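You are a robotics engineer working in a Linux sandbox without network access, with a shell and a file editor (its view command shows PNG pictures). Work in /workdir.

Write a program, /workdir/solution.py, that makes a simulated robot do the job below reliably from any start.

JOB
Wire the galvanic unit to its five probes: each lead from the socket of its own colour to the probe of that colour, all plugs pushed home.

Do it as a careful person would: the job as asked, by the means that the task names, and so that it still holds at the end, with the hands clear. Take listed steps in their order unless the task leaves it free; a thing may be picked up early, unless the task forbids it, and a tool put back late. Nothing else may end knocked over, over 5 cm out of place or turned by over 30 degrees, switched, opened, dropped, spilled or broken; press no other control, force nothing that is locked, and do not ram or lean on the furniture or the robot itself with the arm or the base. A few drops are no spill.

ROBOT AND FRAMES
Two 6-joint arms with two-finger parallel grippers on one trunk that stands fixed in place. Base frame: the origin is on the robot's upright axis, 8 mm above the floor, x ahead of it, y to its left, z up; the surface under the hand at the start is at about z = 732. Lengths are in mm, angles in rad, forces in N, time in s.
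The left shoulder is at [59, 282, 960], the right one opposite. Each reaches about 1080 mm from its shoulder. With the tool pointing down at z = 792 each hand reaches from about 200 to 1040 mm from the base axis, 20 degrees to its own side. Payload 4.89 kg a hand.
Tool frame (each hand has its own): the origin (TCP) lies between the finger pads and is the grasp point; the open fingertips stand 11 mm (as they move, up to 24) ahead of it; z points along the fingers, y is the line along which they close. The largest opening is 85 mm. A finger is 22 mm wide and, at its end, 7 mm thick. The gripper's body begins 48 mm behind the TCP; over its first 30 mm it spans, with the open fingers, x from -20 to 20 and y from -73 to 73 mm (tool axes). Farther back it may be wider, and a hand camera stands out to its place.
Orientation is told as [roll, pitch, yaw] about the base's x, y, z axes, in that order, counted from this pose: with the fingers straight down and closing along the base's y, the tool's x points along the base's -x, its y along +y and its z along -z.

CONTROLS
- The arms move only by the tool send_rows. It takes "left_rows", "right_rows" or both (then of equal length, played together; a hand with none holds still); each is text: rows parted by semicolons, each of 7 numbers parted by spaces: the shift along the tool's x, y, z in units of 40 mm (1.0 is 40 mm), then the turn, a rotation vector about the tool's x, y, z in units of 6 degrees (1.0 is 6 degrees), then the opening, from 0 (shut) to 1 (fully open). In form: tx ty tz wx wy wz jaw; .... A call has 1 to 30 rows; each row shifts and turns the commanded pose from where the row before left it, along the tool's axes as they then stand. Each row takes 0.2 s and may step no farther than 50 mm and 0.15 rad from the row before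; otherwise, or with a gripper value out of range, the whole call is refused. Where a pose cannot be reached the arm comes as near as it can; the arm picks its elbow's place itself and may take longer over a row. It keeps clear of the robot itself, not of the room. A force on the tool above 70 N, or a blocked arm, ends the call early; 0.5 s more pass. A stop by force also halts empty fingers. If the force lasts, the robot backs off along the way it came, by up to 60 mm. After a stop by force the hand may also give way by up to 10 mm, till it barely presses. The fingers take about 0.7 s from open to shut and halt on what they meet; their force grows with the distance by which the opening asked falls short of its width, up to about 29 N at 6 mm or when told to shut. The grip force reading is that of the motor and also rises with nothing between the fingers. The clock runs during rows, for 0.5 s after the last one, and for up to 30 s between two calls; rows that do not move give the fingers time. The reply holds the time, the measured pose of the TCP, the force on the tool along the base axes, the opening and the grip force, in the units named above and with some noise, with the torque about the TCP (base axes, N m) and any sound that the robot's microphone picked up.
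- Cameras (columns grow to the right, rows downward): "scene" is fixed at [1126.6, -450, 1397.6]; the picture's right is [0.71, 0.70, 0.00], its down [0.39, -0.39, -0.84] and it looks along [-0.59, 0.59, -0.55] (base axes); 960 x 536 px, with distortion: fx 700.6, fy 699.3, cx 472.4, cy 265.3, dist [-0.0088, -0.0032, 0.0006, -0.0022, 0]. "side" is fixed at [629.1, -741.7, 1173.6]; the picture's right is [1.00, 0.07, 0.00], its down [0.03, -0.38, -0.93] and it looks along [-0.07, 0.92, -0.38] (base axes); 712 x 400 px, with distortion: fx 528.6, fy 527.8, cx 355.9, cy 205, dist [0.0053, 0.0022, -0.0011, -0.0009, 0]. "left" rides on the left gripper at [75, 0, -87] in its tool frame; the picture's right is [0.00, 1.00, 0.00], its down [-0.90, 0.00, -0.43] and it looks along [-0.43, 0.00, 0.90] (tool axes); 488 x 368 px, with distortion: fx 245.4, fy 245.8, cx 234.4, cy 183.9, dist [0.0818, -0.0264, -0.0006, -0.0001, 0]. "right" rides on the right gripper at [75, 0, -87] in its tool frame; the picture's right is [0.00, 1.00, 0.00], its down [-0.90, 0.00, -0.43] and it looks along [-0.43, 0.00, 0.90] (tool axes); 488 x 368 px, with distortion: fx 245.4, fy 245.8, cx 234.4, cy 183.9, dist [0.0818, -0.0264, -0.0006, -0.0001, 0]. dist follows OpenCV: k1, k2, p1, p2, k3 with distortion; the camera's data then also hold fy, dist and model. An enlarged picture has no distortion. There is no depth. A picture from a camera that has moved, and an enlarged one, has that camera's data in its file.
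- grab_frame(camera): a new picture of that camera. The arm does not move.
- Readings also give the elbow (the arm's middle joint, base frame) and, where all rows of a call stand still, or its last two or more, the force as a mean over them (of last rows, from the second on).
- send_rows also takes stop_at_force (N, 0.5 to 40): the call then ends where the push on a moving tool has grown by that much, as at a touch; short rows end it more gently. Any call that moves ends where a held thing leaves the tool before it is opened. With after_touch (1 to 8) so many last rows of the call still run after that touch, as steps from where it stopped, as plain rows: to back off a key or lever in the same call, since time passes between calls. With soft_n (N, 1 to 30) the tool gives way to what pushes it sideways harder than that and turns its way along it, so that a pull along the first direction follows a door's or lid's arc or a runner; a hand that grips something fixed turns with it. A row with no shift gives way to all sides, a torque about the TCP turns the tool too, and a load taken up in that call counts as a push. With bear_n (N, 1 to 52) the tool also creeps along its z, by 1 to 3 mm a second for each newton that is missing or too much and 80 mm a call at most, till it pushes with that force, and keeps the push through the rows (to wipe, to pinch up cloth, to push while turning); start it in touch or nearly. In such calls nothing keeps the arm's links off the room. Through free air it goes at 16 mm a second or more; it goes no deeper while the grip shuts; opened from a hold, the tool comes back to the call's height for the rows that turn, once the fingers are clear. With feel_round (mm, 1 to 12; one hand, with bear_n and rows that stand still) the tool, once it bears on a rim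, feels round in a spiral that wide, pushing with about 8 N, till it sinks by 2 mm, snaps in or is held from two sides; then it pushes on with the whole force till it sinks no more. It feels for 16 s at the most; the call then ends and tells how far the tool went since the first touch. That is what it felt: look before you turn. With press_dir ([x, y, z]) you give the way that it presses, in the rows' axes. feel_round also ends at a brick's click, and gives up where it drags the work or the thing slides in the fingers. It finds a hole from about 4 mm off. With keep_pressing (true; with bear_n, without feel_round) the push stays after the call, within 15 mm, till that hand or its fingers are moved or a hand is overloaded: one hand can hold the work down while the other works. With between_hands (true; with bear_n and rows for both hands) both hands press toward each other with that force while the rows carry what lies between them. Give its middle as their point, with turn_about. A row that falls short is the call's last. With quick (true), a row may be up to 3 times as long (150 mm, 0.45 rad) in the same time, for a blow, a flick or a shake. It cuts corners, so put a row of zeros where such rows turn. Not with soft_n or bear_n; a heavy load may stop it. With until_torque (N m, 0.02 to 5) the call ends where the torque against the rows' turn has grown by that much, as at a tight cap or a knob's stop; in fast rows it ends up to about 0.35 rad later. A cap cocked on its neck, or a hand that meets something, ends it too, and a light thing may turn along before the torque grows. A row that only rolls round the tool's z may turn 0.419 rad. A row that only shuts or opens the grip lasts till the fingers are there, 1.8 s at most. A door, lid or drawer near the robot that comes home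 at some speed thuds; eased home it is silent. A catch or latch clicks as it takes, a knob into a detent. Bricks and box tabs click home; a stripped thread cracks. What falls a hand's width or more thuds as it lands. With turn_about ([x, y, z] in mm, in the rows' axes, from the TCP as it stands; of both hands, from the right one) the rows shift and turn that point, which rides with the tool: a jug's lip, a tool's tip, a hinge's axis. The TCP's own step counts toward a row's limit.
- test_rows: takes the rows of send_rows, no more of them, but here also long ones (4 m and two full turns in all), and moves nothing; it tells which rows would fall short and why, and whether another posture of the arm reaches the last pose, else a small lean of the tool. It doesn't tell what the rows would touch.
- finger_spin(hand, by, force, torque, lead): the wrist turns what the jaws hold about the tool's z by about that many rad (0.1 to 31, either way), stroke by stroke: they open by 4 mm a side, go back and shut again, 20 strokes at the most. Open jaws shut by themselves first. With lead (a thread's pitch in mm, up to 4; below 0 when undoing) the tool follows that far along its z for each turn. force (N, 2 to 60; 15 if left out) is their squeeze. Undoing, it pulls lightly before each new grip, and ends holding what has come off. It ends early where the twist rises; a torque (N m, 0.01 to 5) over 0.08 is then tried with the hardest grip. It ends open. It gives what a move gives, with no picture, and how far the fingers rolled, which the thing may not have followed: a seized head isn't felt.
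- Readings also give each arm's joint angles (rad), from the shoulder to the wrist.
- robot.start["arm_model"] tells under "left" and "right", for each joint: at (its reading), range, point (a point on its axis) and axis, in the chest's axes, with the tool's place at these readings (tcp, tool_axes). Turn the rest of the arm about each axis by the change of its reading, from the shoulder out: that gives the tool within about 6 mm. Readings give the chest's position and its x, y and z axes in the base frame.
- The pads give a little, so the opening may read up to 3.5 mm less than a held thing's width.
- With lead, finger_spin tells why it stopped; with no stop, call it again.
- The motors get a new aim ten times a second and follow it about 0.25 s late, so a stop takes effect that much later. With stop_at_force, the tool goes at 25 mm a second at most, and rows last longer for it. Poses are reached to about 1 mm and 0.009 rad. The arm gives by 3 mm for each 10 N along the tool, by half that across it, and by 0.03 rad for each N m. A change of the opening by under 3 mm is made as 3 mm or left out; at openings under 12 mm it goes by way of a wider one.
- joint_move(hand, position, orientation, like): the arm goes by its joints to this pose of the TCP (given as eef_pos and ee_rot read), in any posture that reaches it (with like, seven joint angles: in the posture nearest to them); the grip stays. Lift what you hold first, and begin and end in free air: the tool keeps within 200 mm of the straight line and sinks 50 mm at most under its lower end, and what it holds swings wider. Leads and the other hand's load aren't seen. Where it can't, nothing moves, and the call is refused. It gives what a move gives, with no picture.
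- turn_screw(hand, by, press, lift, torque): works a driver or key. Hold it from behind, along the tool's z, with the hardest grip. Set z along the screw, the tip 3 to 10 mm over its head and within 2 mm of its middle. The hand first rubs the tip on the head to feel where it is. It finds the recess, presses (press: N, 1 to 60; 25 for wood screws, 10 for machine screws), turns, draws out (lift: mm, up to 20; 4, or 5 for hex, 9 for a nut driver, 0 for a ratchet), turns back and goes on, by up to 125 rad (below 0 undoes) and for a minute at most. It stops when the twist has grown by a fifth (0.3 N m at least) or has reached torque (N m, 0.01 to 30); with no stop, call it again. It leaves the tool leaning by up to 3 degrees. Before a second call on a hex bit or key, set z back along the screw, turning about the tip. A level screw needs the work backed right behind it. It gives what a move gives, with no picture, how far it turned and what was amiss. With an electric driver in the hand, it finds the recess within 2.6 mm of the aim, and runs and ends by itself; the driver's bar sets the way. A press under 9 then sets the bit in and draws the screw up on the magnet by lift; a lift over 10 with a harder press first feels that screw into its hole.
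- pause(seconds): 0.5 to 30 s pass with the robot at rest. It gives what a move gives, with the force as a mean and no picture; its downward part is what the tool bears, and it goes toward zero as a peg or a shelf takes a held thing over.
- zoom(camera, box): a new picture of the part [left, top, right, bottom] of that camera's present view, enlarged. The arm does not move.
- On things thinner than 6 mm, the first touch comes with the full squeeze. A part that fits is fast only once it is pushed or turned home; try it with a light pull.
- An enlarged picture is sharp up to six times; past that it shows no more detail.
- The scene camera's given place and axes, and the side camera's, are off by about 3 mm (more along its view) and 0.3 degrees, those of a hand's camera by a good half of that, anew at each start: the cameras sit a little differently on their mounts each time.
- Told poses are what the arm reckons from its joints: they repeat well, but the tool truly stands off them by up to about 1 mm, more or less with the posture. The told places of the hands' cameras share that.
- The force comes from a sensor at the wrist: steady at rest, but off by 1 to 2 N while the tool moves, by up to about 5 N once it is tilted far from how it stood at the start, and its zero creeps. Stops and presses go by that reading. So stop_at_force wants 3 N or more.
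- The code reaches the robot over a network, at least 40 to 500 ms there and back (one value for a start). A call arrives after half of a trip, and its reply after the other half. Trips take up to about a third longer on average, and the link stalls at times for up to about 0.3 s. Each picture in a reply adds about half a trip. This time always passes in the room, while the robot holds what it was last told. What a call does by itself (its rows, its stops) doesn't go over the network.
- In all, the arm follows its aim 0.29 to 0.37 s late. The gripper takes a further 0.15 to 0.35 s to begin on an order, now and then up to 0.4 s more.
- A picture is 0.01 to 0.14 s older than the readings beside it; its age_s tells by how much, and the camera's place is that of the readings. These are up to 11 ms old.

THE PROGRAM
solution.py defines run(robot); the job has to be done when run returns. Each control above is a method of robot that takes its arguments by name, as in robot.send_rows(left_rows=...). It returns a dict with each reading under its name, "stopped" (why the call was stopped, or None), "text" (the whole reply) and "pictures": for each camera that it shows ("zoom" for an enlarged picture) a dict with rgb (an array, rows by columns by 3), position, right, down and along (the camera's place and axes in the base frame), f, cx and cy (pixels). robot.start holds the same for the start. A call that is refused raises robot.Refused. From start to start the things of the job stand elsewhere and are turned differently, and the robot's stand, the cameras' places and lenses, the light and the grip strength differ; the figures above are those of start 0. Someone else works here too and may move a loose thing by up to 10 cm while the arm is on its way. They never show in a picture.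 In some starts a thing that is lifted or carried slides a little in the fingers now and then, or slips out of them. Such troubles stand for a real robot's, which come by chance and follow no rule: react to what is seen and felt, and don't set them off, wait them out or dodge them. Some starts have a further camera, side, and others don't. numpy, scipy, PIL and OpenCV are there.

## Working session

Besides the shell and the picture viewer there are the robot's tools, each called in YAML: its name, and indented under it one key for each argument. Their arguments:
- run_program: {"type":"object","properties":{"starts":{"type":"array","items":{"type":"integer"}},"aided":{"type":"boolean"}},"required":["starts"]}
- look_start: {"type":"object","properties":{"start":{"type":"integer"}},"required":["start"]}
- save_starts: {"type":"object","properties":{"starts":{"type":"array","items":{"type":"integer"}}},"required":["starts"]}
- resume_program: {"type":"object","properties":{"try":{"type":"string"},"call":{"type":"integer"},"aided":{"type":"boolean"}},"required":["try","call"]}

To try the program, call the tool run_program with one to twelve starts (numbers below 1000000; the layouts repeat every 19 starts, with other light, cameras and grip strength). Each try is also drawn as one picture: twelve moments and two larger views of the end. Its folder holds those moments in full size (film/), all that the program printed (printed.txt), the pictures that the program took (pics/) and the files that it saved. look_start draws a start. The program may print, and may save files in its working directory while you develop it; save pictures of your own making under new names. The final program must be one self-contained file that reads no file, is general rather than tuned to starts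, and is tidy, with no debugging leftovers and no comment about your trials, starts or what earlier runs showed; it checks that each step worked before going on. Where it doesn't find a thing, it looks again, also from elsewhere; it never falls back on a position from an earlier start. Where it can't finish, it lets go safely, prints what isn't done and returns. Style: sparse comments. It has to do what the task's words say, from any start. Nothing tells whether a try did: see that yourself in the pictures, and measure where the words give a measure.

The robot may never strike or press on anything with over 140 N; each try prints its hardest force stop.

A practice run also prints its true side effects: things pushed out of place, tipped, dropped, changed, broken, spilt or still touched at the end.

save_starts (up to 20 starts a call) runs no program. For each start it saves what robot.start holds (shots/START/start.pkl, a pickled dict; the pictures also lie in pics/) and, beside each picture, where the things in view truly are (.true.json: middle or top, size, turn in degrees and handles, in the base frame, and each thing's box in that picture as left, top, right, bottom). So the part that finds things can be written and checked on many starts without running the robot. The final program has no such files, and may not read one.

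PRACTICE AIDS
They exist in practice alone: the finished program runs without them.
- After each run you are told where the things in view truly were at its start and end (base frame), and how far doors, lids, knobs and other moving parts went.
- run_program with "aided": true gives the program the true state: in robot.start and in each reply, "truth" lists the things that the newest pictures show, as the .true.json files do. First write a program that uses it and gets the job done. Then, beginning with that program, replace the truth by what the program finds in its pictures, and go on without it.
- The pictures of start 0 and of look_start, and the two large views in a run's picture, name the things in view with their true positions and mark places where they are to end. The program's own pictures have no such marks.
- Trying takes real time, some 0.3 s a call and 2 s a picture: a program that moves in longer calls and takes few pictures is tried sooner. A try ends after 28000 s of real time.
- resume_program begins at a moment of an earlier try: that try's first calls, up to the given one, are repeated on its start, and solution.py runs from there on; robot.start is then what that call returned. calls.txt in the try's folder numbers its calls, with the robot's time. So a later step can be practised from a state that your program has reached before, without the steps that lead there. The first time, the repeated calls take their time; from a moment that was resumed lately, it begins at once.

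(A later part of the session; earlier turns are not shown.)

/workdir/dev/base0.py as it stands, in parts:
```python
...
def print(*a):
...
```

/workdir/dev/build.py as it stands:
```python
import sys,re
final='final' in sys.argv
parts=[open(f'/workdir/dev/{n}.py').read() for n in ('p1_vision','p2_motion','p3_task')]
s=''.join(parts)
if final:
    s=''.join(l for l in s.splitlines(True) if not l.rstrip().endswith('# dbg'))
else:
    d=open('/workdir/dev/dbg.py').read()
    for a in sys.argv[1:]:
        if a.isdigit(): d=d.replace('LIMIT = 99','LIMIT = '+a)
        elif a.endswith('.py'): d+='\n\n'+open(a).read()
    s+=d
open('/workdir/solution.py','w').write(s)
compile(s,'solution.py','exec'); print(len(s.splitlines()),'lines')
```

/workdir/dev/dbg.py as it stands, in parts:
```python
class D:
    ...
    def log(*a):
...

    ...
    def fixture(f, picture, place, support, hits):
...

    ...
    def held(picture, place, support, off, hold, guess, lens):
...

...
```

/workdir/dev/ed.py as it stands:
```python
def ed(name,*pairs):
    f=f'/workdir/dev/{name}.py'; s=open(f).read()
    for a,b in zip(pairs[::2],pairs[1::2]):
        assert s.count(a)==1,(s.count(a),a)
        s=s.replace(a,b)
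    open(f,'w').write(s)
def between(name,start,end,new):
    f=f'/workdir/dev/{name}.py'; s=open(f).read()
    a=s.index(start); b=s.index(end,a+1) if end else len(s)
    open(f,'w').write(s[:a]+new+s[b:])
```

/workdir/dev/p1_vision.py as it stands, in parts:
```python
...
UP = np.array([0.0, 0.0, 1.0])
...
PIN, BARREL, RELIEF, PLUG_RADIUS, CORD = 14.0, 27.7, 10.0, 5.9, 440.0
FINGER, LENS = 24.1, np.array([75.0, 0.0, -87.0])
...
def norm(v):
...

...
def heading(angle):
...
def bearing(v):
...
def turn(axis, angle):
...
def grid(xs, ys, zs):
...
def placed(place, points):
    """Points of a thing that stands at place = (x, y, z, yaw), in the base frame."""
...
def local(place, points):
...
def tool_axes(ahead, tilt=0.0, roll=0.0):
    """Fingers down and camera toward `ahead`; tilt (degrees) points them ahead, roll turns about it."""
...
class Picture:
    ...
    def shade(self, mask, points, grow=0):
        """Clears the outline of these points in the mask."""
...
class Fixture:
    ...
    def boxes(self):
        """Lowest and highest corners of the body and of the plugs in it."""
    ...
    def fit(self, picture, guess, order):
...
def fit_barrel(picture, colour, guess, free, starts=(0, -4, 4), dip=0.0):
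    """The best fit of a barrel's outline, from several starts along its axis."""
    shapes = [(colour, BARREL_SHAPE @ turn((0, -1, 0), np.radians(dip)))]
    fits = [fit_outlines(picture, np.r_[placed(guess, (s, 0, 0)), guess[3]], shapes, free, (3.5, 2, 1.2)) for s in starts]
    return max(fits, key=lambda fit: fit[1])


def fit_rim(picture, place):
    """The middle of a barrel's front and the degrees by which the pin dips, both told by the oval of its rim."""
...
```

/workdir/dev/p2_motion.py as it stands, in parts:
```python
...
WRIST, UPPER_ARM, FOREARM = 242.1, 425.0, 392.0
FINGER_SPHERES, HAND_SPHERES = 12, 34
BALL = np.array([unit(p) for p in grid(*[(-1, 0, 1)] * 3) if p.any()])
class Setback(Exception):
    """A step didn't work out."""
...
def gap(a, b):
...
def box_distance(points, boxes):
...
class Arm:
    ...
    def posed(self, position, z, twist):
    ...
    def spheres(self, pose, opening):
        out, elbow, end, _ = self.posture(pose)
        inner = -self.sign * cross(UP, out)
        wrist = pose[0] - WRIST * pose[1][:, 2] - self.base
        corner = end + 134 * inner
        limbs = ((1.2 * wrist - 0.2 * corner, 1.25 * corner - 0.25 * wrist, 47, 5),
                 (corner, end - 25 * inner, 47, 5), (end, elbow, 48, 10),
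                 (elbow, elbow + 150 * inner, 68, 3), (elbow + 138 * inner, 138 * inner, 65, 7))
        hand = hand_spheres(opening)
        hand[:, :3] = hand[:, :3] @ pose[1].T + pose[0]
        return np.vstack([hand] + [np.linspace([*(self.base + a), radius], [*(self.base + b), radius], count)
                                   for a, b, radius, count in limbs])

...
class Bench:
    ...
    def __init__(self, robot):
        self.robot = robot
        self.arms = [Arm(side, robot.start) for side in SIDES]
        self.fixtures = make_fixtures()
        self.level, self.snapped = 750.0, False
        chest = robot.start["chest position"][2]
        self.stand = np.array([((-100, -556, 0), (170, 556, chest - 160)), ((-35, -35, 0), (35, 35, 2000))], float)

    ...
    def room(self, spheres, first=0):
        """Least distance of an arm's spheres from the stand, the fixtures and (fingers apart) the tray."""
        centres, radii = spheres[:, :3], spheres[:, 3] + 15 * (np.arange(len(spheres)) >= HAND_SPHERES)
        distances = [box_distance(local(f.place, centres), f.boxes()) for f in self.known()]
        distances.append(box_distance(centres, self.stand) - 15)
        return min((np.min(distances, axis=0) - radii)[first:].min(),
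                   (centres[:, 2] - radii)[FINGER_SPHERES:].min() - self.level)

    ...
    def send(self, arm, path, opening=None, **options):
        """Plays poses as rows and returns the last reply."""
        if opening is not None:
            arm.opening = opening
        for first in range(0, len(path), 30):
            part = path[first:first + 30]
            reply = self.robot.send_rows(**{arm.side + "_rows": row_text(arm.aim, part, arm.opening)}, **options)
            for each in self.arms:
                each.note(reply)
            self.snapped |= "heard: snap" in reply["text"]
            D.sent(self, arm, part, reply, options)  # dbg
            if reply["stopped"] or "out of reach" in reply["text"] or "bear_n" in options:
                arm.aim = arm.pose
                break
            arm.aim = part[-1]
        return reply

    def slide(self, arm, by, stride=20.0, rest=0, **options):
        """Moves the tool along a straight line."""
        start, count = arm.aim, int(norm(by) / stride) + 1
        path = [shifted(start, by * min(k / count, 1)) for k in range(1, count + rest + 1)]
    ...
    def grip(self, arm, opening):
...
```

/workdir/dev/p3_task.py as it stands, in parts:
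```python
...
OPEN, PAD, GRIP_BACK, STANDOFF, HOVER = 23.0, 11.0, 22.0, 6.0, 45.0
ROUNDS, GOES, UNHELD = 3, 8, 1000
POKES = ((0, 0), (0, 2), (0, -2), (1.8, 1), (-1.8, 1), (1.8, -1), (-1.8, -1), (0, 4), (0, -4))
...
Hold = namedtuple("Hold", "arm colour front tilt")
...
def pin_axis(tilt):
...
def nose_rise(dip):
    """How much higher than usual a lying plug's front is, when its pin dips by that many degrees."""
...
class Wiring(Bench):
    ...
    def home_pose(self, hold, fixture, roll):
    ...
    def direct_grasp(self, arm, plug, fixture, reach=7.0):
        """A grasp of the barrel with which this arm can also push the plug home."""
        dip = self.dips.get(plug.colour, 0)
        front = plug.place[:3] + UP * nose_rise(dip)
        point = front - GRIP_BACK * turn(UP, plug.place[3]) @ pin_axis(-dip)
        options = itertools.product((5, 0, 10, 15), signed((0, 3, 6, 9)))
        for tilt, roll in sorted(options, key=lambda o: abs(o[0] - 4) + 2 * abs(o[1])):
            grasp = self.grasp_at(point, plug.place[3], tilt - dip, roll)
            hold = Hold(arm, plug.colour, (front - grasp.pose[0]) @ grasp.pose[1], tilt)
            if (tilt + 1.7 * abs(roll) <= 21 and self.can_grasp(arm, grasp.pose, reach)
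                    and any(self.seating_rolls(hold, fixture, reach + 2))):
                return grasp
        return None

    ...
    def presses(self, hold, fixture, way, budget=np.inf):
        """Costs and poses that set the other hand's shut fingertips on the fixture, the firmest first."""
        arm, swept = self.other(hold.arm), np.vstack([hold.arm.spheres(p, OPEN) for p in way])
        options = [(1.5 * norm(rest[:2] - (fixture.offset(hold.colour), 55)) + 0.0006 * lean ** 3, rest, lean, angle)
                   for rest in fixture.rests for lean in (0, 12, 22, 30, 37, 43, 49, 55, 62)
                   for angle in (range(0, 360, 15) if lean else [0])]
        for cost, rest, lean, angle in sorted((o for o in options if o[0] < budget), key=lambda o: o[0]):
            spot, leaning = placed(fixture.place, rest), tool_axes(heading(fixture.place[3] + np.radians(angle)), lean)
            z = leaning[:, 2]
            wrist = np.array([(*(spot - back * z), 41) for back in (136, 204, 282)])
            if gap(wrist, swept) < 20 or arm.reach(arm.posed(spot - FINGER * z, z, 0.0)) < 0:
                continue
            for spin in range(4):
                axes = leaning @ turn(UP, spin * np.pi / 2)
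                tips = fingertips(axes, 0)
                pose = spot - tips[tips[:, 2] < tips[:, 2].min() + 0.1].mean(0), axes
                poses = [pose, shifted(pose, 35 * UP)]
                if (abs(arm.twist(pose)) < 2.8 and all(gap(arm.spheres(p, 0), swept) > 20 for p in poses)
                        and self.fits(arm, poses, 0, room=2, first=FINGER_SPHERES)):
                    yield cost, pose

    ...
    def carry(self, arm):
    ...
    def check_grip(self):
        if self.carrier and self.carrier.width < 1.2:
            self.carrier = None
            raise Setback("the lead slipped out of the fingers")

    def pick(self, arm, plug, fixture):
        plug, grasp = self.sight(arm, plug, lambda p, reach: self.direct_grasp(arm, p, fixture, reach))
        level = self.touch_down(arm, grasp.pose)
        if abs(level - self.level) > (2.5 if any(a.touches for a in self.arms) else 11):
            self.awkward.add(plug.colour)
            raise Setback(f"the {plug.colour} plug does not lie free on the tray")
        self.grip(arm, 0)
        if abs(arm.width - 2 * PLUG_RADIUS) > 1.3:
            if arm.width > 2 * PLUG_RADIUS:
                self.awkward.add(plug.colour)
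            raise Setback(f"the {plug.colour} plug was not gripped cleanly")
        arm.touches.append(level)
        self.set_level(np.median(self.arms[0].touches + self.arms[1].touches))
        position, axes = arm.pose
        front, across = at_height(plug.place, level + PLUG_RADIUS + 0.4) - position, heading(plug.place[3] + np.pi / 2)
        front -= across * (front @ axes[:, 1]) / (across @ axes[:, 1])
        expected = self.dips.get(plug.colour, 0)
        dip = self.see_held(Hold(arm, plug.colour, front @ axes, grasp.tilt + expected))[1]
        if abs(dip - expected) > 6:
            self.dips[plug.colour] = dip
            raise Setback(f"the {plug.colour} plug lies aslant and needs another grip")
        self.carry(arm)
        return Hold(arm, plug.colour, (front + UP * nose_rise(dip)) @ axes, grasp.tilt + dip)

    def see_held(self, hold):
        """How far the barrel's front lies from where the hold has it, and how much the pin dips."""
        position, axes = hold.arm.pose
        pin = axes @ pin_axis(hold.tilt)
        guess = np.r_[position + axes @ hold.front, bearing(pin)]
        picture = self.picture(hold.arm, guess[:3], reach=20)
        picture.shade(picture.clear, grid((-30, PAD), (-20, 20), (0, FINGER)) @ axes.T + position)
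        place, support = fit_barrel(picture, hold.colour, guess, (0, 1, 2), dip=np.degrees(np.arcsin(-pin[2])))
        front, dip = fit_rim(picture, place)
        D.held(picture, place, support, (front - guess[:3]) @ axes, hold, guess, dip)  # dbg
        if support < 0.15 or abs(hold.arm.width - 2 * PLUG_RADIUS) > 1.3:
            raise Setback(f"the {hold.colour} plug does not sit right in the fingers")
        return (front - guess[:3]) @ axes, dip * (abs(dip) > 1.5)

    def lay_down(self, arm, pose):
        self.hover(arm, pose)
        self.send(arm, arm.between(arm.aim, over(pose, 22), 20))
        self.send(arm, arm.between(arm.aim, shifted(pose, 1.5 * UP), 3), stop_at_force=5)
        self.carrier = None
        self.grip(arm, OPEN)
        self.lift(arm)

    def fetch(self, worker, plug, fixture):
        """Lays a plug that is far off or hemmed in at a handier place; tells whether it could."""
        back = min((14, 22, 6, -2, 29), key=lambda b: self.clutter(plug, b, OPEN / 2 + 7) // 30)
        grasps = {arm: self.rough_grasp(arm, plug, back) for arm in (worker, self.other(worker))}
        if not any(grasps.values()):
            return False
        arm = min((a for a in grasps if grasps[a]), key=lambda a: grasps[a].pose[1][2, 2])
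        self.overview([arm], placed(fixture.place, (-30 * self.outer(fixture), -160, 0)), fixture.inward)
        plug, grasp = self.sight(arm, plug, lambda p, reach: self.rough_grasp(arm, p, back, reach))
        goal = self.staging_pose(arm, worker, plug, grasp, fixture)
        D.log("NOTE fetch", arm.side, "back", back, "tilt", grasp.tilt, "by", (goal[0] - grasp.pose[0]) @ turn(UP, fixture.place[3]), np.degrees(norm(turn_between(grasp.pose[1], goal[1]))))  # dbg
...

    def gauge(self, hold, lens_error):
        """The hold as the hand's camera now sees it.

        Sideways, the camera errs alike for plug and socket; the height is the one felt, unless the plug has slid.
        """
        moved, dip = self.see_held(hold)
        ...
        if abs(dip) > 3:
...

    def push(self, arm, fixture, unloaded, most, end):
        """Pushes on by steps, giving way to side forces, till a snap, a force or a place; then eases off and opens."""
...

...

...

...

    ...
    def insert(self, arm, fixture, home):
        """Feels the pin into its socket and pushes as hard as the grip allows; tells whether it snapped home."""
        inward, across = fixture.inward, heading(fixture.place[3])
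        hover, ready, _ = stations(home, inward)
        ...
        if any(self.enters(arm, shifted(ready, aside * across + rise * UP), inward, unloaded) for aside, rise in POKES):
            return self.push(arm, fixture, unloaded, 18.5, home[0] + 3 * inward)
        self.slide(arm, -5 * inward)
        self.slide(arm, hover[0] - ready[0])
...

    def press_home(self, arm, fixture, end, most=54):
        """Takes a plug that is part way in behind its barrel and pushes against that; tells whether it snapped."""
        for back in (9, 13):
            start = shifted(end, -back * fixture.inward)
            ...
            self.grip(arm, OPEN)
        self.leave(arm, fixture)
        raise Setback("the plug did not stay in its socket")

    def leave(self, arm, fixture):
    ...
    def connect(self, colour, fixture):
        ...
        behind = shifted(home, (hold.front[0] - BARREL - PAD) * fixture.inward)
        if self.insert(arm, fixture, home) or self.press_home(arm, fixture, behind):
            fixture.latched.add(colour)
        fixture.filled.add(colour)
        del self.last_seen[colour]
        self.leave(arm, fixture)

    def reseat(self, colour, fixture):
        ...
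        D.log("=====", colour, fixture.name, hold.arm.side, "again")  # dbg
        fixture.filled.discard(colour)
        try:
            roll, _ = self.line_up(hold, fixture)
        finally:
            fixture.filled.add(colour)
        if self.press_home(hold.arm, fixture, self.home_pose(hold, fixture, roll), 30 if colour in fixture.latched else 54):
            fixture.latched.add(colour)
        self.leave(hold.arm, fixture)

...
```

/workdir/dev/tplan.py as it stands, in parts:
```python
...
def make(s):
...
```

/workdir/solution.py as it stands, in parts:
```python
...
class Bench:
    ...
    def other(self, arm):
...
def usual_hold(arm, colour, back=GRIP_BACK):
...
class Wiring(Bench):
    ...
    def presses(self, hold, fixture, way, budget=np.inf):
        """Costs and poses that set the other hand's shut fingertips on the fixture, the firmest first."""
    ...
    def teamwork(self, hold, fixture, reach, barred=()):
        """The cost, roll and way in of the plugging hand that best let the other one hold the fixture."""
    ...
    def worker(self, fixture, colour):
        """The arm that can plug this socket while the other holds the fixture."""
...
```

```bash
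cd /workdir/dev; cat > /tmp/e.py <<'E'
from ed import *
ed('p2_motion',
'FINGER_SPHERES, HAND_SPHERES = 12, 34','FINGER_SPHERES, HAND_SPHERES, WRIST_SPHERES = 12, 34, 37',
'''        self.level, self.snapped = 750.0, False
''','''        self.level, self.snapped, self.caution = 750.0, False, 0.0
''',
'''        centres, radii = spheres[:, :3], spheres[:, 3] + 15 * (np.arange(len(spheres)) >= HAND_SPHERES)
''','''        centres, radii = spheres[:, :3], spheres[:, 3].copy()
        radii[HAND_SPHERES:] += 15 + self.caution
        radii[WRIST_SPHERES:-UPPER_ARM_SPHERES] += 23
''',
'FINGER_SPHERES, HAND_SPHERES, WRIST_SPHERES = 12, 34, 37','FINGER_SPHERES, HAND_SPHERES, WRIST_SPHERES, UPPER_ARM_SPHERES = 12, 34, 37, 7',
'138 * inner, 65, 7))','138 * inner, 65, UPPER_ARM_SPHERES))',
'''            arm.aim = part[-1]
        return reply
''','''            arm.aim = part[-1]
        if "arm was blocked" in reply["text"]:
            self.caution = min(self.caution + 8, 24)
            raise Setback(f"the {arm.side} arm was blocked")
        return reply
''')
ed('p1_vision',
'''    return max(fits, key=lambda fit: fit[1])
''','''    return max((fit for fit in fits if norm(fit[0][:3] - guess[:3]) < 25), key=lambda fit: fit[1], default=(guess, 0.0))
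''')
between('p3_task','        expected = self.dips.get(plug.colour, 0)\n','    def lay_down(','''        dip = self.dips.get(plug.colour, 0)
        self.carry(arm)
        return Hold(arm, plug.colour, (front + UP * nose_rise(dip)) @ axes, grasp.tilt + dip)

''')
between('p3_task','    def gauge(','    def push(','''    def see_held(self, hold):
        """How far the barrel's front lies from where the hold has it, and by how many degrees the pin dips."""
        position, axes = hold.arm.pose
        guess = np.r_[position + axes @ hold.front, bearing(axes @ pin_axis(hold.tilt))]
        picture = self.picture(hold.arm, guess[:3], reach=20)
        picture.shade(picture.clear, grid((-30, PAD), (-20, 20), (0, FINGER)) @ axes.T + position)
        place, support = fit_barrel(picture, hold.colour, guess, (0, 1, 2))
        front, dip = fit_rim(picture, place)
        D.held(picture, place, support, (front - guess[:3]) @ axes, hold, guess, dip)  # dbg
        if support < 0.15 or abs(hold.arm.width - 2 * PLUG_RADIUS) > 1.3:
            raise Setback(f"the {hold.colour} plug does not sit right in the fingers")
        return (front - guess[:3]) @ axes, dip * (abs(dip) > 1.5)

    def gauge(self, hold, lens_error):
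        """The hold as the hand's camera now sees it.

        Sideways, the camera errs alike for plug and socket; the height is the one felt, unless the plug has slid.
        """
        moved, dip = self.see_held(hold)
        if abs(dip) > 9:
            self.dips[hold.colour] = np.degrees(np.arcsin(-self.origin[1][2] @ pin_axis(hold.tilt + dip)))
            raise Setback(f"the {hold.colour} plug sits aslant and needs another grip")
        swing = pin_axis(hold.tilt + dip) - pin_axis(hold.tilt)
        sunk = moved[2] + lens_error - 0.7 - hold.front[0] * swing[2]
        if np.hypot(moved[1], sunk) > 6.5:
            raise Setback(f"the {hold.colour} plug has slid in the fingers")
        front = hold.front + (moved[0], moved[1], hold.front[0] * swing[2] + 0.7 * sunk * (sunk > 3.5))
        if abs(dip) > 3:
            return hold._replace(front=front, tilt=hold.tilt + dip)
        return hold._replace(front=front + PIN * swing)

''')
ed('p3_task',
'''            if gap(wrist, swept) < 20 or''','''            if gap(wrist, swept) < apart or''',
'''swept) > 20 for p in poses)''','''swept) > apart for p in poses)''',
'''        options = [(1.5 * norm(rest''','''        apart = 20 + self.caution / 2
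        options = [(1.5 * norm(rest''',
'''        self.carrier = None
        self.grip(arm, OPEN)
        return self.snapped
''','''        self.grip(arm, OPEN)
        return self.snapped
''',
'''        """Feels the pin into its socket and pushes as hard as the grip allows; tells whether it snapped home."""
''','''        """Feels the pin into its socket; returns the force that was read before the touch."""
''',
'''            return self.push(arm, fixture, unloaded, 18.5, home[0] + 3 * inward)
''','''            self.carrier = None
            return unloaded
''',
'''    def press_home(self, arm, fixture, end, most=54):
        """Takes a plug that is part way in behind its barrel and pushes against that; tells whether it snapped."""
''','''    def press_home(self, arm, colour, fixture, end, most=54):
        """Takes a plug that is part way in behind its barrel and pushes against that; tells whether it snapped."""
''',
'''        self.leave(arm, fixture)
        raise Setback("the plug did not stay in its socket")
''','''        fixture.filled.discard(colour)
        self.leave(arm, fixture)
        raise Setback(f"the {colour} plug did not stay in its socket")
''',
'''        if self.insert(arm, fixture, home) or self.press_home(arm, fixture, behind):
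            fixture.latched.add(colour)
        fixture.filled.add(colour)
        del self.last_seen[colour]
''','''        unloaded = self.insert(arm, fixture, home)
        fixture.filled.add(colour)
        del self.last_seen[colour]
        if (self.push(arm, fixture, unloaded, GRIP_HOLDS, home[0] + 3 * fixture.inward)
                or self.press_home(arm, colour, fixture, behind)):
            fixture.latched.add(colour)
''',
'''        if self.press_home(hold.arm, fixture, self.home_pose(hold, fixture, roll), 30 if colour in fixture.latched else 54):
''','''        most = 30 if colour in fixture.latched else FIRMEST
        if self.press_home(hold.arm, colour, fixture, self.home_pose(hold, fixture, roll), most):
''',
'end, most=54)','end, most=FIRMEST)',
'ROUNDS, GOES, UNHELD','GRIP_HOLDS, FIRMEST = 18.5, 54.0\nROUNDS, GOES, UNHELD')
E
PYTHONPATH=. python3 /tmp/e.py; cd ..; python3 dev/build.py;  python3 dev/tplan.py $(seq 0 18) > /tmp/plan_after.txt; diff <(sed 's/max.*//' /tmp/plan_before.txt) <(sed 's/max.*//' /tmp/plan_after.txt); nproc
```

```text
1601 lines
1,2c1,2
<  0  greu:R5,0,l22,x-1 grep:L20,0,l37,x0 bluu:R5,0,l22,x-1 blup:L15,0,l43,x0 redu:R-5,0,l22,x1 redp:L20,0,l37,x0 blau:R5,0,l22,x-1 blap:L15,0,l43,x0 yelu:R5,0,l22,x-1 yelp:L15,0,l43,x0 
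<  1  greu:R5,0,l22,x-1 grep:L20,0,l37,x0 bluu:R5,0,l22,x-1 blup:L15,0,l43,x0 redu:R-5,0,l22,x1 redp:L20,0,l37,x0 blau:R5,0,l22,x-1 blap:L15,0,l43,x0 yelu:R5,0,l22,x-1 yelp:L15,0,l43,x0 
---
>  0  greu:R5,0,l22,x-1 grep:L20,0,l37,x0 bluu:R5,0,l22,x-1 blup:L20,0,l37,x0 redu:R-5,0,l22,x1 redp:L20,0,l37,x0 blau:R5,0,l22,x-1 blap:L20,0,l37,x0 yelu:R5,0,l22,x-1 yelp:L20,0,l37,x0 
>  1  greu:R5,0,l22,x-1 grep:L20,0,l37,x0 bluu:R5,0,l22,x-1 blup:L20,0,l37,x0 redu:R-5,0,l22,x1 redp:L20,0,l37,x0 blau:R5,0,l22,x-1 blap:L20,0,l37,x0 yelu:R5,0,l22,x-1 yelp:L20,0,l37,x0 
4,19c4,19
<  3  greu:R5,0,l22,x-1 grep:L20,0,l37,x0 bluu:R5,0,l22,x-1 blup:L15,0,l43,x0 redu:R-5,0,l22,x1 redp:L20,0,l37,x0 blau:R5,0,l22,x-1 blap:L15,0,l43,x0 yelu:R5,0,l22,x-1 yelp:L15,0,l43,x0 
<  4  greu:R5,0,l22,x-1 grep:L20,0,l37,x0 bluu:R5,0,l22,x-1 blup:L10,0,l30,x-1 redu:R-5,0,l22,x1 redp:L20,0,l37,x0 blau:R5,0,l22,x-1 blap:L15,0,l43,x0 yelu:R5,0,l22,x-1 yelp:L15,0,l43,x0 
<  5  greu:R5,0,l22,x-1 grep:L20,0,l37,x0 bluu:R5,0,l22,x-1 blup:L15,0,l43,x0 redu:R-5,0,l22,x1 redp:L20,0,l37,x0 blau:R5,0,l22,x-1 blap:L15,0,l43,x0 yelu:R5,0,l22,x-1 yelp:L15,0,l43,x0 
<  6  greu:R5,0,l22,x-1 grep:L20,0,l37,x0 bluu:R5,0,l22,x-1 blup:L15,0,l43,x0 redu:R-5,0,l22,x1 redp:L20,0,l37,x0 blau:R5,0,l22,x-1 blap:L15,0,l43,x0 yelu:R5,0,l22,x-1 yelp:L15,0,l43,x0 
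<  7  greu:R5,0,l22,x-1 grep:L20,0,l37,x0 bluu:R5,0,l22,x-1 blup:L15,0,l43,x0 redu:R-5,0,l22,x1 redp:L20,0,l37,x0 blau:R5,0,l22,x-1 blap:L15,0,l43,x0 yelu:R5,0,l22,x-1 yelp:L15,0,l43,x0 
<  8  greu:R5,0,l22,x-1 grep:L20,0,l37,x0 bluu:R5,0,l22,x-1 blup:L0,0,l43,x-1 redu:R-5,0,l22,x1 redp:L20,0,l37,x0 blau:R5,0,l22,x-1 blap:L15,0,l43,x0 yelu:R5,0,l22,x-1 yelp:L10,0,l30,x-1 
<  9  greu:L5,0,l30,x-1 grep:L30,0,l37,x0 bluu:L10,0,l22,x-1 blup:L0,0,l43,x-3 redu:L25,0,l22,x0 redp:L20,0,l43,x0 blau:L10,0,l30,x-1 blap:L0,0,l43,x-1 yelu:L5,0,l22,x-1 yelp:L0,0,l43,x-2 
< 10  greu:R5,0,l22,x-1 grep:L20,0,l37,x0 bluu:R5,0,l22,x-1 blup:L10,0,l30,x-1 redu:R-5,0,l22,x1 redp:L20,0,l37,x0 blau:R5,0,l22,x-1 blap:L15,0,l43,x0 yelu:R5,0,l22,x-1 yelp:L15,0,l43,x0 
< 11  greu:R5,0,l22,x-1 grep:L20,0,l37,x0 bluu:R5,0,l22,x-1 blup:L15,0,l43,x0 redu:R-5,0,l22,x1 redp:L20,0,l37,x0 blau:R5,0,l22,x-1 blap:L15,0,l43,x0 yelu:R5,0,l22,x-1 yelp:L15,0,l43,x0 
< 12  greu:R5,0,l22,x-1 grep:L20,0,l37,x0 bluu:R5,0,l22,x-1 blup:L0,0,l37,x-1 redu:R-5,0,l22,x1 redp:L20,0,l37,x0 blau:R5,0,l22,x-1 blap:L15,0,l43,x0 yelu:R5,0,l22,x-1 yelp:L0,0,l37,x-1 
< 13  greu:R5,0,l22,x-1 grep:L20,0,l37,x0 bluu:R5,0,l22,x-1 blup:L15,0,l43,x0 redu:R-5,0,l22,x1 redp:L20,0,l37,x0 blau:R5,0,l22,x-1 blap:L15,0,l43,x0 yelu:R5,0,l22,x-1 yelp:L15,0,l43,x0 
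< 14  greu:R5,0,l22,x-1 grep:L20,0,l37,x0 bluu:R5,0,l22,x-1 blup:L0,0,l43,x-1 redu:R-5,0,l22,x1 redp:L20,0,l37,x0 blau:R5,0,l22,x-1 blap:L15,0,l43,x0 yelu:R5,0,l22,x-1 yelp:L0,0,l37,x-1 
< 15  greu:R5,0,l22,x-1 grep:L20,0,l37,x0 bluu:R5,0,l22,x-1 blup:L5,0,l37,x-1 redu:R-5,0,l22,x1 redp:L20,0,l37,x0 blau:R5,0,l22,x-1 blap:L15,0,l43,x0 yelu:R5,0,l22,x-1 yelp:L15,0,l43,x0 
< 16  greu:R5,0,l22,x-1 grep:L20,0,l37,x0 bluu:R5,0,l22,x-1 blup:L0,0,l37,x-1 redu:R-5,0,l22,x1 redp:L20,0,l37,x0 blau:R5,0,l22,x-1 blap:L15,0,l43,x0 yelu:R5,0,l22,x-1 yelp:L15,0,l43,x0 
< 17  greu:R5,0,l22,x-1 grep:L20,0,l37,x0 bluu:R5,0,l22,x-1 blup:L5,0,l37,x-1 redu:R-5,0,l22,x1 redp:L20,0,l37,x0 blau:R5,0,l22,x-1 blap:L15,0,l43,x0 yelu:R5,0,l22,x-1 yelp:L15,0,l43,x0 
< 18  greu:R5,0,l22,x-1 grep:L20,0,l37,x0 bluu:R5,0,l22,x-1 blup:L10,0,l30,x-1 redu:R-5,0,l22,x1 redp:L20,0,l37,x0 blau:R5,0,l22,x-1 blap:L15,0,l43,x0 yelu:R5,0,l22,x-1 yelp:L15,0,l43,x0 
---
>  3  greu:R5,0,l22,x-1 grep:L20,0,l37,x0 bluu:R5,0,l22,x-1 blup:L10,0,l30,x-1 redu:R-5,0,l22,x1 redp:L20,0,l37,x0 blau:R5,0,l22,x-1 blap:L20,0,l37,x0 yelu:R5,0,l22,x-1 yelp:L20,0,l37,x0 
>  4  greu:R5,0,l22,x-1 grep:L20,0,l37,x0 bluu:R5,0,l22,x-1 blup:L10,0,l30,x-1 redu:R-5,0,l22,x1 redp:L20,0,l37,x0 blau:R5,0,l22,x-1 blap:L20,0,l37,x0 yelu:R5,0,l22,x-1 yelp:L20,0,l37,x0 
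>  5  greu:R5,0,l22,x-1 grep:L20,0,l37,x0 bluu:R5,0,l22,x-1 blup:L20,0,l37,x0 redu:R-5,0,l22,x1 redp:L20,0,l37,x0 blau:R5,0,l22,x-1 blap:L20,0,l37,x0 yelu:R5,0,l22,x-1 yelp:L20,0,l37,x0 
>  6  greu:R5,0,l22,x-1 grep:L20,0,l37,x0 bluu:R5,0,l22,x-1 blup:L20,0,l37,x0 redu:R-5,0,l22,x1 redp:L20,0,l37,x0 blau:R5,0,l22,x-1 blap:L20,0,l37,x0 yelu:R5,0,l22,x-1 yelp:L20,0,l37,x0 
>  7  greu:R5,0,l22,x-1 grep:L20,0,l37,x0 bluu:R5,0,l22,x-1 blup:L10,0,l30,x-1 redu:R-5,0,l22,x1 redp:L20,0,l37,x0 blau:R5,0,l22,x-1 blap:L20,0,l37,x0 yelu:R5,0,l22,x-1 yelp:L20,0,l37,x0 
>  8  greu:R5,0,l22,x-1 grep:L20,0,l37,x0 bluu:R5,0,l22,x-1 blup:L0,0,l30,x-2 redu:R-5,0,l22,x1 redp:L20,0,l37,x0 blau:R5,0,l22,x-1 blap:L20,0,l37,x0 yelu:R5,0,l22,x-1 yelp:L10,0,l30,x-1 
>  9  greu:L5,0,l30,x-1 grep:L0,NONE bluu:L10,0,l22,x-1 blup:L0,0,l30,x-4 redu:L25,0,l22,x0 redp:L20,0,l30,x-1 blau:L10,0,l30,x-1 blap:L10,0,l37,x-2 yelu:L5,0,l22,x-1 yelp:L5,0,l30,x-3 
> 10  greu:R5,0,l22,x-1 grep:L20,0,l37,x0 bluu:R5,0,l22,x-1 blup:L10,0,l30,x-1 redu:R-5,0,l22,x1 redp:L20,0,l37,x0 blau:R5,0,l22,x-1 blap:L20,0,l37,x0 yelu:R5,0,l22,x-1 yelp:L20,0,l37,x0 
> 11  greu:R5,0,l22,x-1 grep:L20,0,l37,x0 bluu:R5,0,l22,x-1 blup:L20,0,l37,x0 redu:R-5,0,l22,x1 redp:L20,0,l37,x0 blau:R5,0,l22,x-1 blap:L20,0,l37,x0 yelu:R5,0,l22,x-1 yelp:L20,0,l37,x0 
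> 12  greu:R5,0,l22,x-1 grep:L20,0,l37,x0 bluu:R5,0,l22,x-1 blup:L0,0,l37,x-1 redu:R-5,0,l22,x1 redp:L20,0,l37,x0 blau:R5,0,l22,x-1 blap:L20,0,l37,x0 yelu:R5,0,l22,x-1 yelp:L0,0,l37,x-1 
> 13  greu:R5,0,l22,x-1 grep:L20,0,l37,x0 bluu:R5,0,l22,x-1 blup:L20,0,l37,x0 redu:R-5,0,l22,x1 redp:L20,0,l37,x0 blau:R5,0,l22,x-1 blap:L20,0,l37,x0 yelu:R5,0,l22,x-1 yelp:L20,0,l37,x0 
> 14  greu:R5,0,l22,x-1 grep:L20,0,l37,x0 bluu:R5,0,l22,x-1 blup:L0,0,l43,x-1 redu:R-5,0,l22,x1 redp:L20,0,l37,x0 blau:R5,0,l22,x-1 blap:L20,0,l37,x0 yelu:R5,0,l22,x-1 yelp:L0,0,l37,x-1 
> 15  greu:R5,0,l22,x-1 grep:L20,0,l37,x0 bluu:R5,0,l22,x-1 blup:L5,0,l37,x-1 redu:R-5,0,l22,x1 redp:L20,0,l37,x0 blau:R5,0,l22,x-1 blap:L20,0,l37,x0 yelu:R5,0,l22,x-1 yelp:L10,0,l30,x-1 
> 16  greu:R5,0,l22,x-1 grep:L20,0,l37,x0 bluu:R5,0,l22,x-1 blup:L0,0,l37,x-1 redu:R-5,0,l22,x1 redp:L20,0,l37,x0 blau:R5,0,l22,x-1 blap:L20,0,l37,x0 yelu:R5,0,l22,x-1 yelp:L20,0,l37,x0 
> 17  greu:R5,0,l22,x-1 grep:L20,0,l37,x0 bluu:R5,0,l22,x-1 blup:L5,0,l37,x-1 redu:R-5,0,l22,x1 redp:L20,0,l37,x0 blau:R5,0,l22,x-1 blap:L20,0,l37,x0 yelu:R5,0,l22,x-1 yelp:L20,0,l37,x0 
> 18  greu:R5,0,l22,x-1 grep:L20,0,l37,x0 bluu:R5,0,l22,x-1 blup:L10,0,l30,x-1 redu:R-5,0,l22,x1 redp:L20,0,l37,x0 blau:R5,0,l22,x-1 blap:L20,0,l37,x0 yelu:R5,0,l22,x-1 yelp:L20,0,l37,x0 
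2
```

```bash
cd /workdir; cat > /tmp/t3.py <<'E'
import sys,re,glob; sys.path.insert(0,'/workdir/dev')
from tplan import *
D.log=lambda *a:None
rows=[]
for d in sorted(glob.glob('/workdir/runs/01[04569]_*')+glob.glob('/workdir/runs/009_*')):
    s=int(d.split('start')[1]); j,O,u,v,pl=make(s%19); place={}
    for l in open(d+'/log.txt'):
        V=[np.array([float(x) for x in v.split()]) for v in re.findall(r'\[([-\d. ]+)\]',l)]
        if ' fix ' in l:
            place[l.split()[3]]=np.r_[V[0],np.radians(float(l.split(']')[1].split()[0]))]
        elif 'touch' in l and 'level' in l: j.level=float(l.split()[-1])
        elif '=====' in l: c,fn=l.split()[2:4]
        elif ' press ' in l and 'met' in l:
            for f in j.fixtures: f.place=place[f.name].copy(); f.place[2]=j.level
            f=[f for f in j.fixtures if f.name==fn][0]; a=j.arms[l.split()[2]=='right']
            cands=[tool_axes(heading(np.radians(an)),le)[:,2] for le in (0,12,22,30,37,43,49,55,62) for an in range(0,360,15)]
            z=turn(UP,f.place[3])@min(cands,key=lambda z:norm(z-V[1]))
            p=a.posed(placed(f.place,V[0]),z,0); S=a.spheres(p,0)
            cl=np.min([box_distance(local(g.place,S[:,:3]),g.boxes()) for g in j.fixtures],0)-S[:,3]
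            tray=S[:,2]-S[:,3]-j.level; st=box_distance(S[:,:3],j.stand)-S[:,3]
            rows.append((min(cl[37:60].min(),tray[37:60].min(),st[37:60].min()-15),d[14:],c,fn,'fix',cl[37:49].round().astype(int),'tray',int(tray[37:60].min()),'stand',int(st[37:60].min()),37+st[37:60].argmin()))
for r in sorted(rows,key=lambda r:r[0])[:25]: print(*r[1:])
E
python3 /tmp/t3.py
```

```text
010_start34 black probe fix [100  73  46  19  -9  10  10  10  12  33  17  42] tray 94 stand 178 59
009_start3 yellow probe fix [97 70 44 18 -8 10 10 13 35 66 45 59] tray 94 stand 214 59
009_start5 blue probe fix [103  72  44  18  -8  10  10  17  41  73  52  62] tray 94 stand 205 59
009_start5 yellow probe fix [96 70 44 18 -8 10 10 13 35 66 45 60] tray 94 stand 195 59
009_start5 black probe fix [96 70 44 18 -8 10 10 13 34 64 44 62] tray 95 stand 189 59
019_start102 blue probe fix [127  92  57  23  -7  13  10   9   9  21  10  21] tray 93 stand 184 59
010_start27 blue probe fix [128  97  68  43  18  35  35  37  52  78  59  66] tray 121 stand 218 59
016_start27 blue probe fix [128  97  68  43  18  35  35  37  52  78  59  67] tray 121 stand 218 59
014_start27 blue probe fix [128  97  68  43  18  35  35  37  52  78  60  67] tray 121 stand 218 59
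019_start103 blue probe fix [128  97  68  43  18  35  35  37  54  81  62  69] tray 121 stand 219 59
015_start46 blue probe fix [127  96  68  43  18  35  35  36  51  77  59  66] tray 121 stand 219 59
014_start85 red probe fix [113  90  67  44  21  37  37  37  39  51  41  47] tray 124 stand 58 59
014_start85 red probe fix [113  90  67  44  21  37  37  37  39  51  41  48] tray 124 stand 58 59
014_start85 blue probe fix [113  90  67  44  22  37  37  37  39  51  41  48] tray 124 stand 58 59
014_start52 blue probe fix [113  90  67  44  22  37  37  37  38  50  40  44] tray 124 stand 63 59
014_start52 blue probe fix [113  90  67  44  22  37  37  37  38  50  40  44] tray 124 stand 63 59
014_start52 blue probe fix [113  90  67  44  22  37  37  37  38  50  40  44] tray 124 stand 63 59
014_start52 blue probe fix [113  90  67  44  22  37  37  37  39  50  41  44] tray 124 stand 63 59
014_start52 blue probe fix [113  90  67  44  22  37  37  37  39  50  41  44] tray 124 stand 63 59
016_start71 black probe fix [113  90  67  45  22  38  38  38  39  51  41  45] tray 124 stand 64 59
016_start71 red probe fix [113  90  67  45  22  38  38  38  39  51  41  45] tray 124 stand 64 59
016_start71 yellow probe fix [113  90  67  45  22  38  38  38  39  51  41  44] tray 125 stand 65 59
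016_start71 blue probe fix [113  90  67  45  22  38  38  38  39  51  41  45] tray 125 stand 65 59
019_start109 blue probe fix [116  93  70  47  24  40  40  40  41  53  43  47] tray 127 stand 62 59
014_start52 blue unit fix [208 197 186 178 176 177 182 189 199 211 202 237] tray 265 stand 40 59
```

```bash
cd /workdir; sed 's/radii\[WRIST_SPHERES:-UPPER_ARM_SPHERES\] += 23/pass/' solution.py > /tmp/solution_old.py; cat > /tmp/t4.py <<'E'
import sys,importlib.util
spec=importlib.util.spec_from_file_location('solution','/tmp/solution_old.py'); m=importlib.util.module_from_spec(spec); sys.modules['solution']=m; spec.loader.exec_module(m)
sys.path.insert(0,'/workdir/dev')
from tplan import *
D.log=lambda *a:None
for s in (71,85,52,9,8,12,5,6,7,11,59,91):
    j,O,u,v,pl=make(s)
    for c in ('green','blue','red','black','yellow'):
        for f in j.fixtures:
            a=j.worker(f,c); h=usual_hold(a,c); cost,roll,way=j.teamwork(h,f,3); b=j.other(a)
            cc,p=next(j.presses(h,f,way),(0,None))
            if p is None: print(s,c,f.name,'none'); continue
            S=b.spheres(p,0)
            cl=np.min([box_distance(local(g.place,S[:,:3]),g.boxes()) for g in j.fixtures],0)-S[:,3]
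            tray=S[:,2]-S[:,3]-j.level; st=box_distance(S[:,:3],j.stand)-S[:,3]
            if min(cl[37:60].min(),tray[37:60].min(),st[37:60].min()-15)<42:
                print(s,c,f.name,'fix',cl[37:49].round().astype(int),'tray',int(tray[37:60].min()),'stand',int(st[37:60].min()),37+st[37:60].argmin(),flush=True)
            f.filled.add(c)
E
python3 /tmp/t4.py
```

```text
71 blue probe fix [116  93  70  47  24  40  40  40  41  53  43  47] tray 127 stand 63 59
71 red probe fix [113  90  67  45  22  37  37  37  39  51  41  45] tray 124 stand 63 59
71 black unit fix [195 180 164 150 140 147 152 159 169 182 172 207] tray 236 stand 50 59
71 black probe fix [113  90  67  45  22  37  37  37  39  51  41  45] tray 124 stand 63 59
71 yellow probe fix [113  90  67  45  22  37  37  37  39  51  41  45] tray 124 stand 63 59
85 green probe fix [131 111  91  72  52  65  65  65  66  74  67  79] tray 154 stand 55 59
85 blue probe fix [116  93  70  47  24  40  40  40  41  54  44  49] tray 127 stand 58 59
85 red probe fix [113  90  67  44  21  37  37  37  39  51  41  48] tray 124 stand 59 59
85 black unit fix [195 180 164 150 140 146 151 159 168 182 172 207] tray 236 stand 46 59
85 black probe fix [113  90  67  44  21  37  37  37  39  51  41  48] tray 124 stand 59 59
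85 yellow probe fix [113  90  67  44  21  37  37  37  39  51  41  48] tray 124 stand 59 59
52 blue probe fix [116  93  70  47  24  40  40  40  41  53  43  46] tray 127 stand 62 59
52 red probe fix [113  90  67  45  22  37  37  37  39  51  41  45] tray 124 stand 63 59
52 black unit fix [195 180 164 150 140 147 152 159 169 182 172 207] tray 236 stand 49 59
52 black probe fix [113  90  67  45  22  37  37  37  39  51  41  45] tray 124 stand 63 59
52 yellow probe fix [113  90  67  45  22  37  37  37  39  51  41  45] tray 124 stand 63 59
9 green probe fix [131 111  91  72  52  65  65  65  66  74  67  79] tray 154 stand 55 59
9 blue probe fix [113  90  67  44  21  37  37  37  39  51  41  48] tray 124 stand 59 59
9 red probe fix [113  90  67  44  21  37  37  37  39  51  41  48] tray 124 stand 59 59
9 black unit fix [195 180 164 150 140 146 151 159 168 182 172 207] tray 236 stand 46 59
9 black probe fix [113  90  67  44  21  37  37  37  39  51  41  48] tray 124 stand 59 59
9 yellow probe fix [113  90  67  44  21  37  37  37  39  51  41  48] tray 124 stand 59 59
8 blue probe fix [128  96  68  43  18  35  35  37  53  79  60  67] tray 121 stand 219 59
8 black probe fix [123  97  74  53  32  46  39  39  39  41  38  55] tray 125 stand 173 59
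12 black probe fix [123  97  75  56  40  50  37  36  36  36  35  60] tray 122 stand 184 59
5 blue probe fix [164 130  96  65  37  55  45  44  42  42  41  53] tray 124 stand 165 59
5 black probe fix [123  97  74  53  34  47  38  38  38  38  37  63] tray 124 stand 142 59
5 yellow probe fix [139 107  78  53  34  47  38  38  38  39  37  59] tray 124 stand 153 59
6 blue probe fix [164 130  96  63  34  53  48  47  47  49  46  58] tray 126 stand 152 59
6 black probe fix [123  97  74  52  31  46  40  40  40  42  39  67] tray 126 stand 126 59
6 yellow probe fix [139 107  78  52  31  46  40  40  40  42  39  63] tray 126 stand 139 59
7 blue probe fix [152 117  83  49  19  40  37  35  35  45  36  42] tray 120 stand 174 59
7 black probe fix [123  97  75  54  37  49  37  37  37  37  36  57] tray 123 stand 152 59
7 yellow probe fix [139 108  79  54  36  48  37  37  37  37  36  51] tray 123 stand 163 59
11 blue probe fix [164 130  96  63  33  53  48  48  47  50  46  55] tray 127 stand 163 59
11 black probe fix [123  97  74  52  31  46  40  40  40  42  39  65] tray 127 stand 135 59
11 yellow probe fix [139 107  78  52  31  46  40  40  40  42  39  61] tray 127 stand 148 59
```

```bash
cd /workdir/dev; cat > /tmp/e.py <<'E'
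from ed import *
ed('p2_motion',
'FINGER_SPHERES, HAND_SPHERES, WRIST_SPHERES, UPPER_ARM_SPHERES = 12, 34, 37, 7','FINGER_SPHERES, HAND_SPHERES, FOREARM_SPHERES = 12, 34, slice(46, 57)',
'138 * inner, 65, UPPER_ARM_SPHERES))','138 * inner, 65, 7))',
'radii[WRIST_SPHERES:-UPPER_ARM_SPHERES] += 23','radii[FOREARM_SPHERES] += 17')
E
PYTHONPATH=. python3 /tmp/e.py; cd ..; python3 dev/build.py;  python3 dev/tplan.py $(seq 0 9) > /tmp/plan_a.txt & python3 dev/tplan.py $(seq 10 18) 52 71 85 > /tmp/plan_b.txt; wait; cat /tmp/plan_a.txt /tmp/plan_b.txt > /tmp/plan_after.txt; diff <(sed 's/max.*//' /tmp/plan_before.txt) <(sed 's/max.*//' /tmp/plan_after.txt)
```

```text
1601 lines
19a20,22
> 52  greu:L5,0,l30,x-1 grep:L30,0,l37,x0 bluu:L10,0,l22,x-1 blup:L0,0,l43,x-3 redu:L25,0,l22,x0 redp:L20,0,l43,x0 blau:L10,0,l30,x-1 blap:L0,0,l43,x-1 yelu:L5,0,l22,x-1 yelp:L0,0,l43,x-2 
> 71  greu:L5,0,l30,x-1 grep:L30,0,l37,x0 bluu:L10,0,l22,x-1 blup:L0,0,l43,x-3 redu:L25,0,l22,x0 redp:L20,0,l43,x0 blau:L10,0,l30,x-1 blap:L0,0,l43,x-1 yelu:L5,0,l22,x-1 yelp:L0,0,l43,x-2 
> 85  greu:L5,0,l30,x-1 grep:L30,0,l37,x0 bluu:L10,0,l22,x-1 blup:L0,0,l43,x-3 redu:L25,0,l22,x0 redp:L20,0,l43,x0 blau:L10,0,l30,x-1 blap:L0,0,l43,x-1 yelu:L5,0,l22,x-1 yelp:L0,0,l43,x-2 
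```

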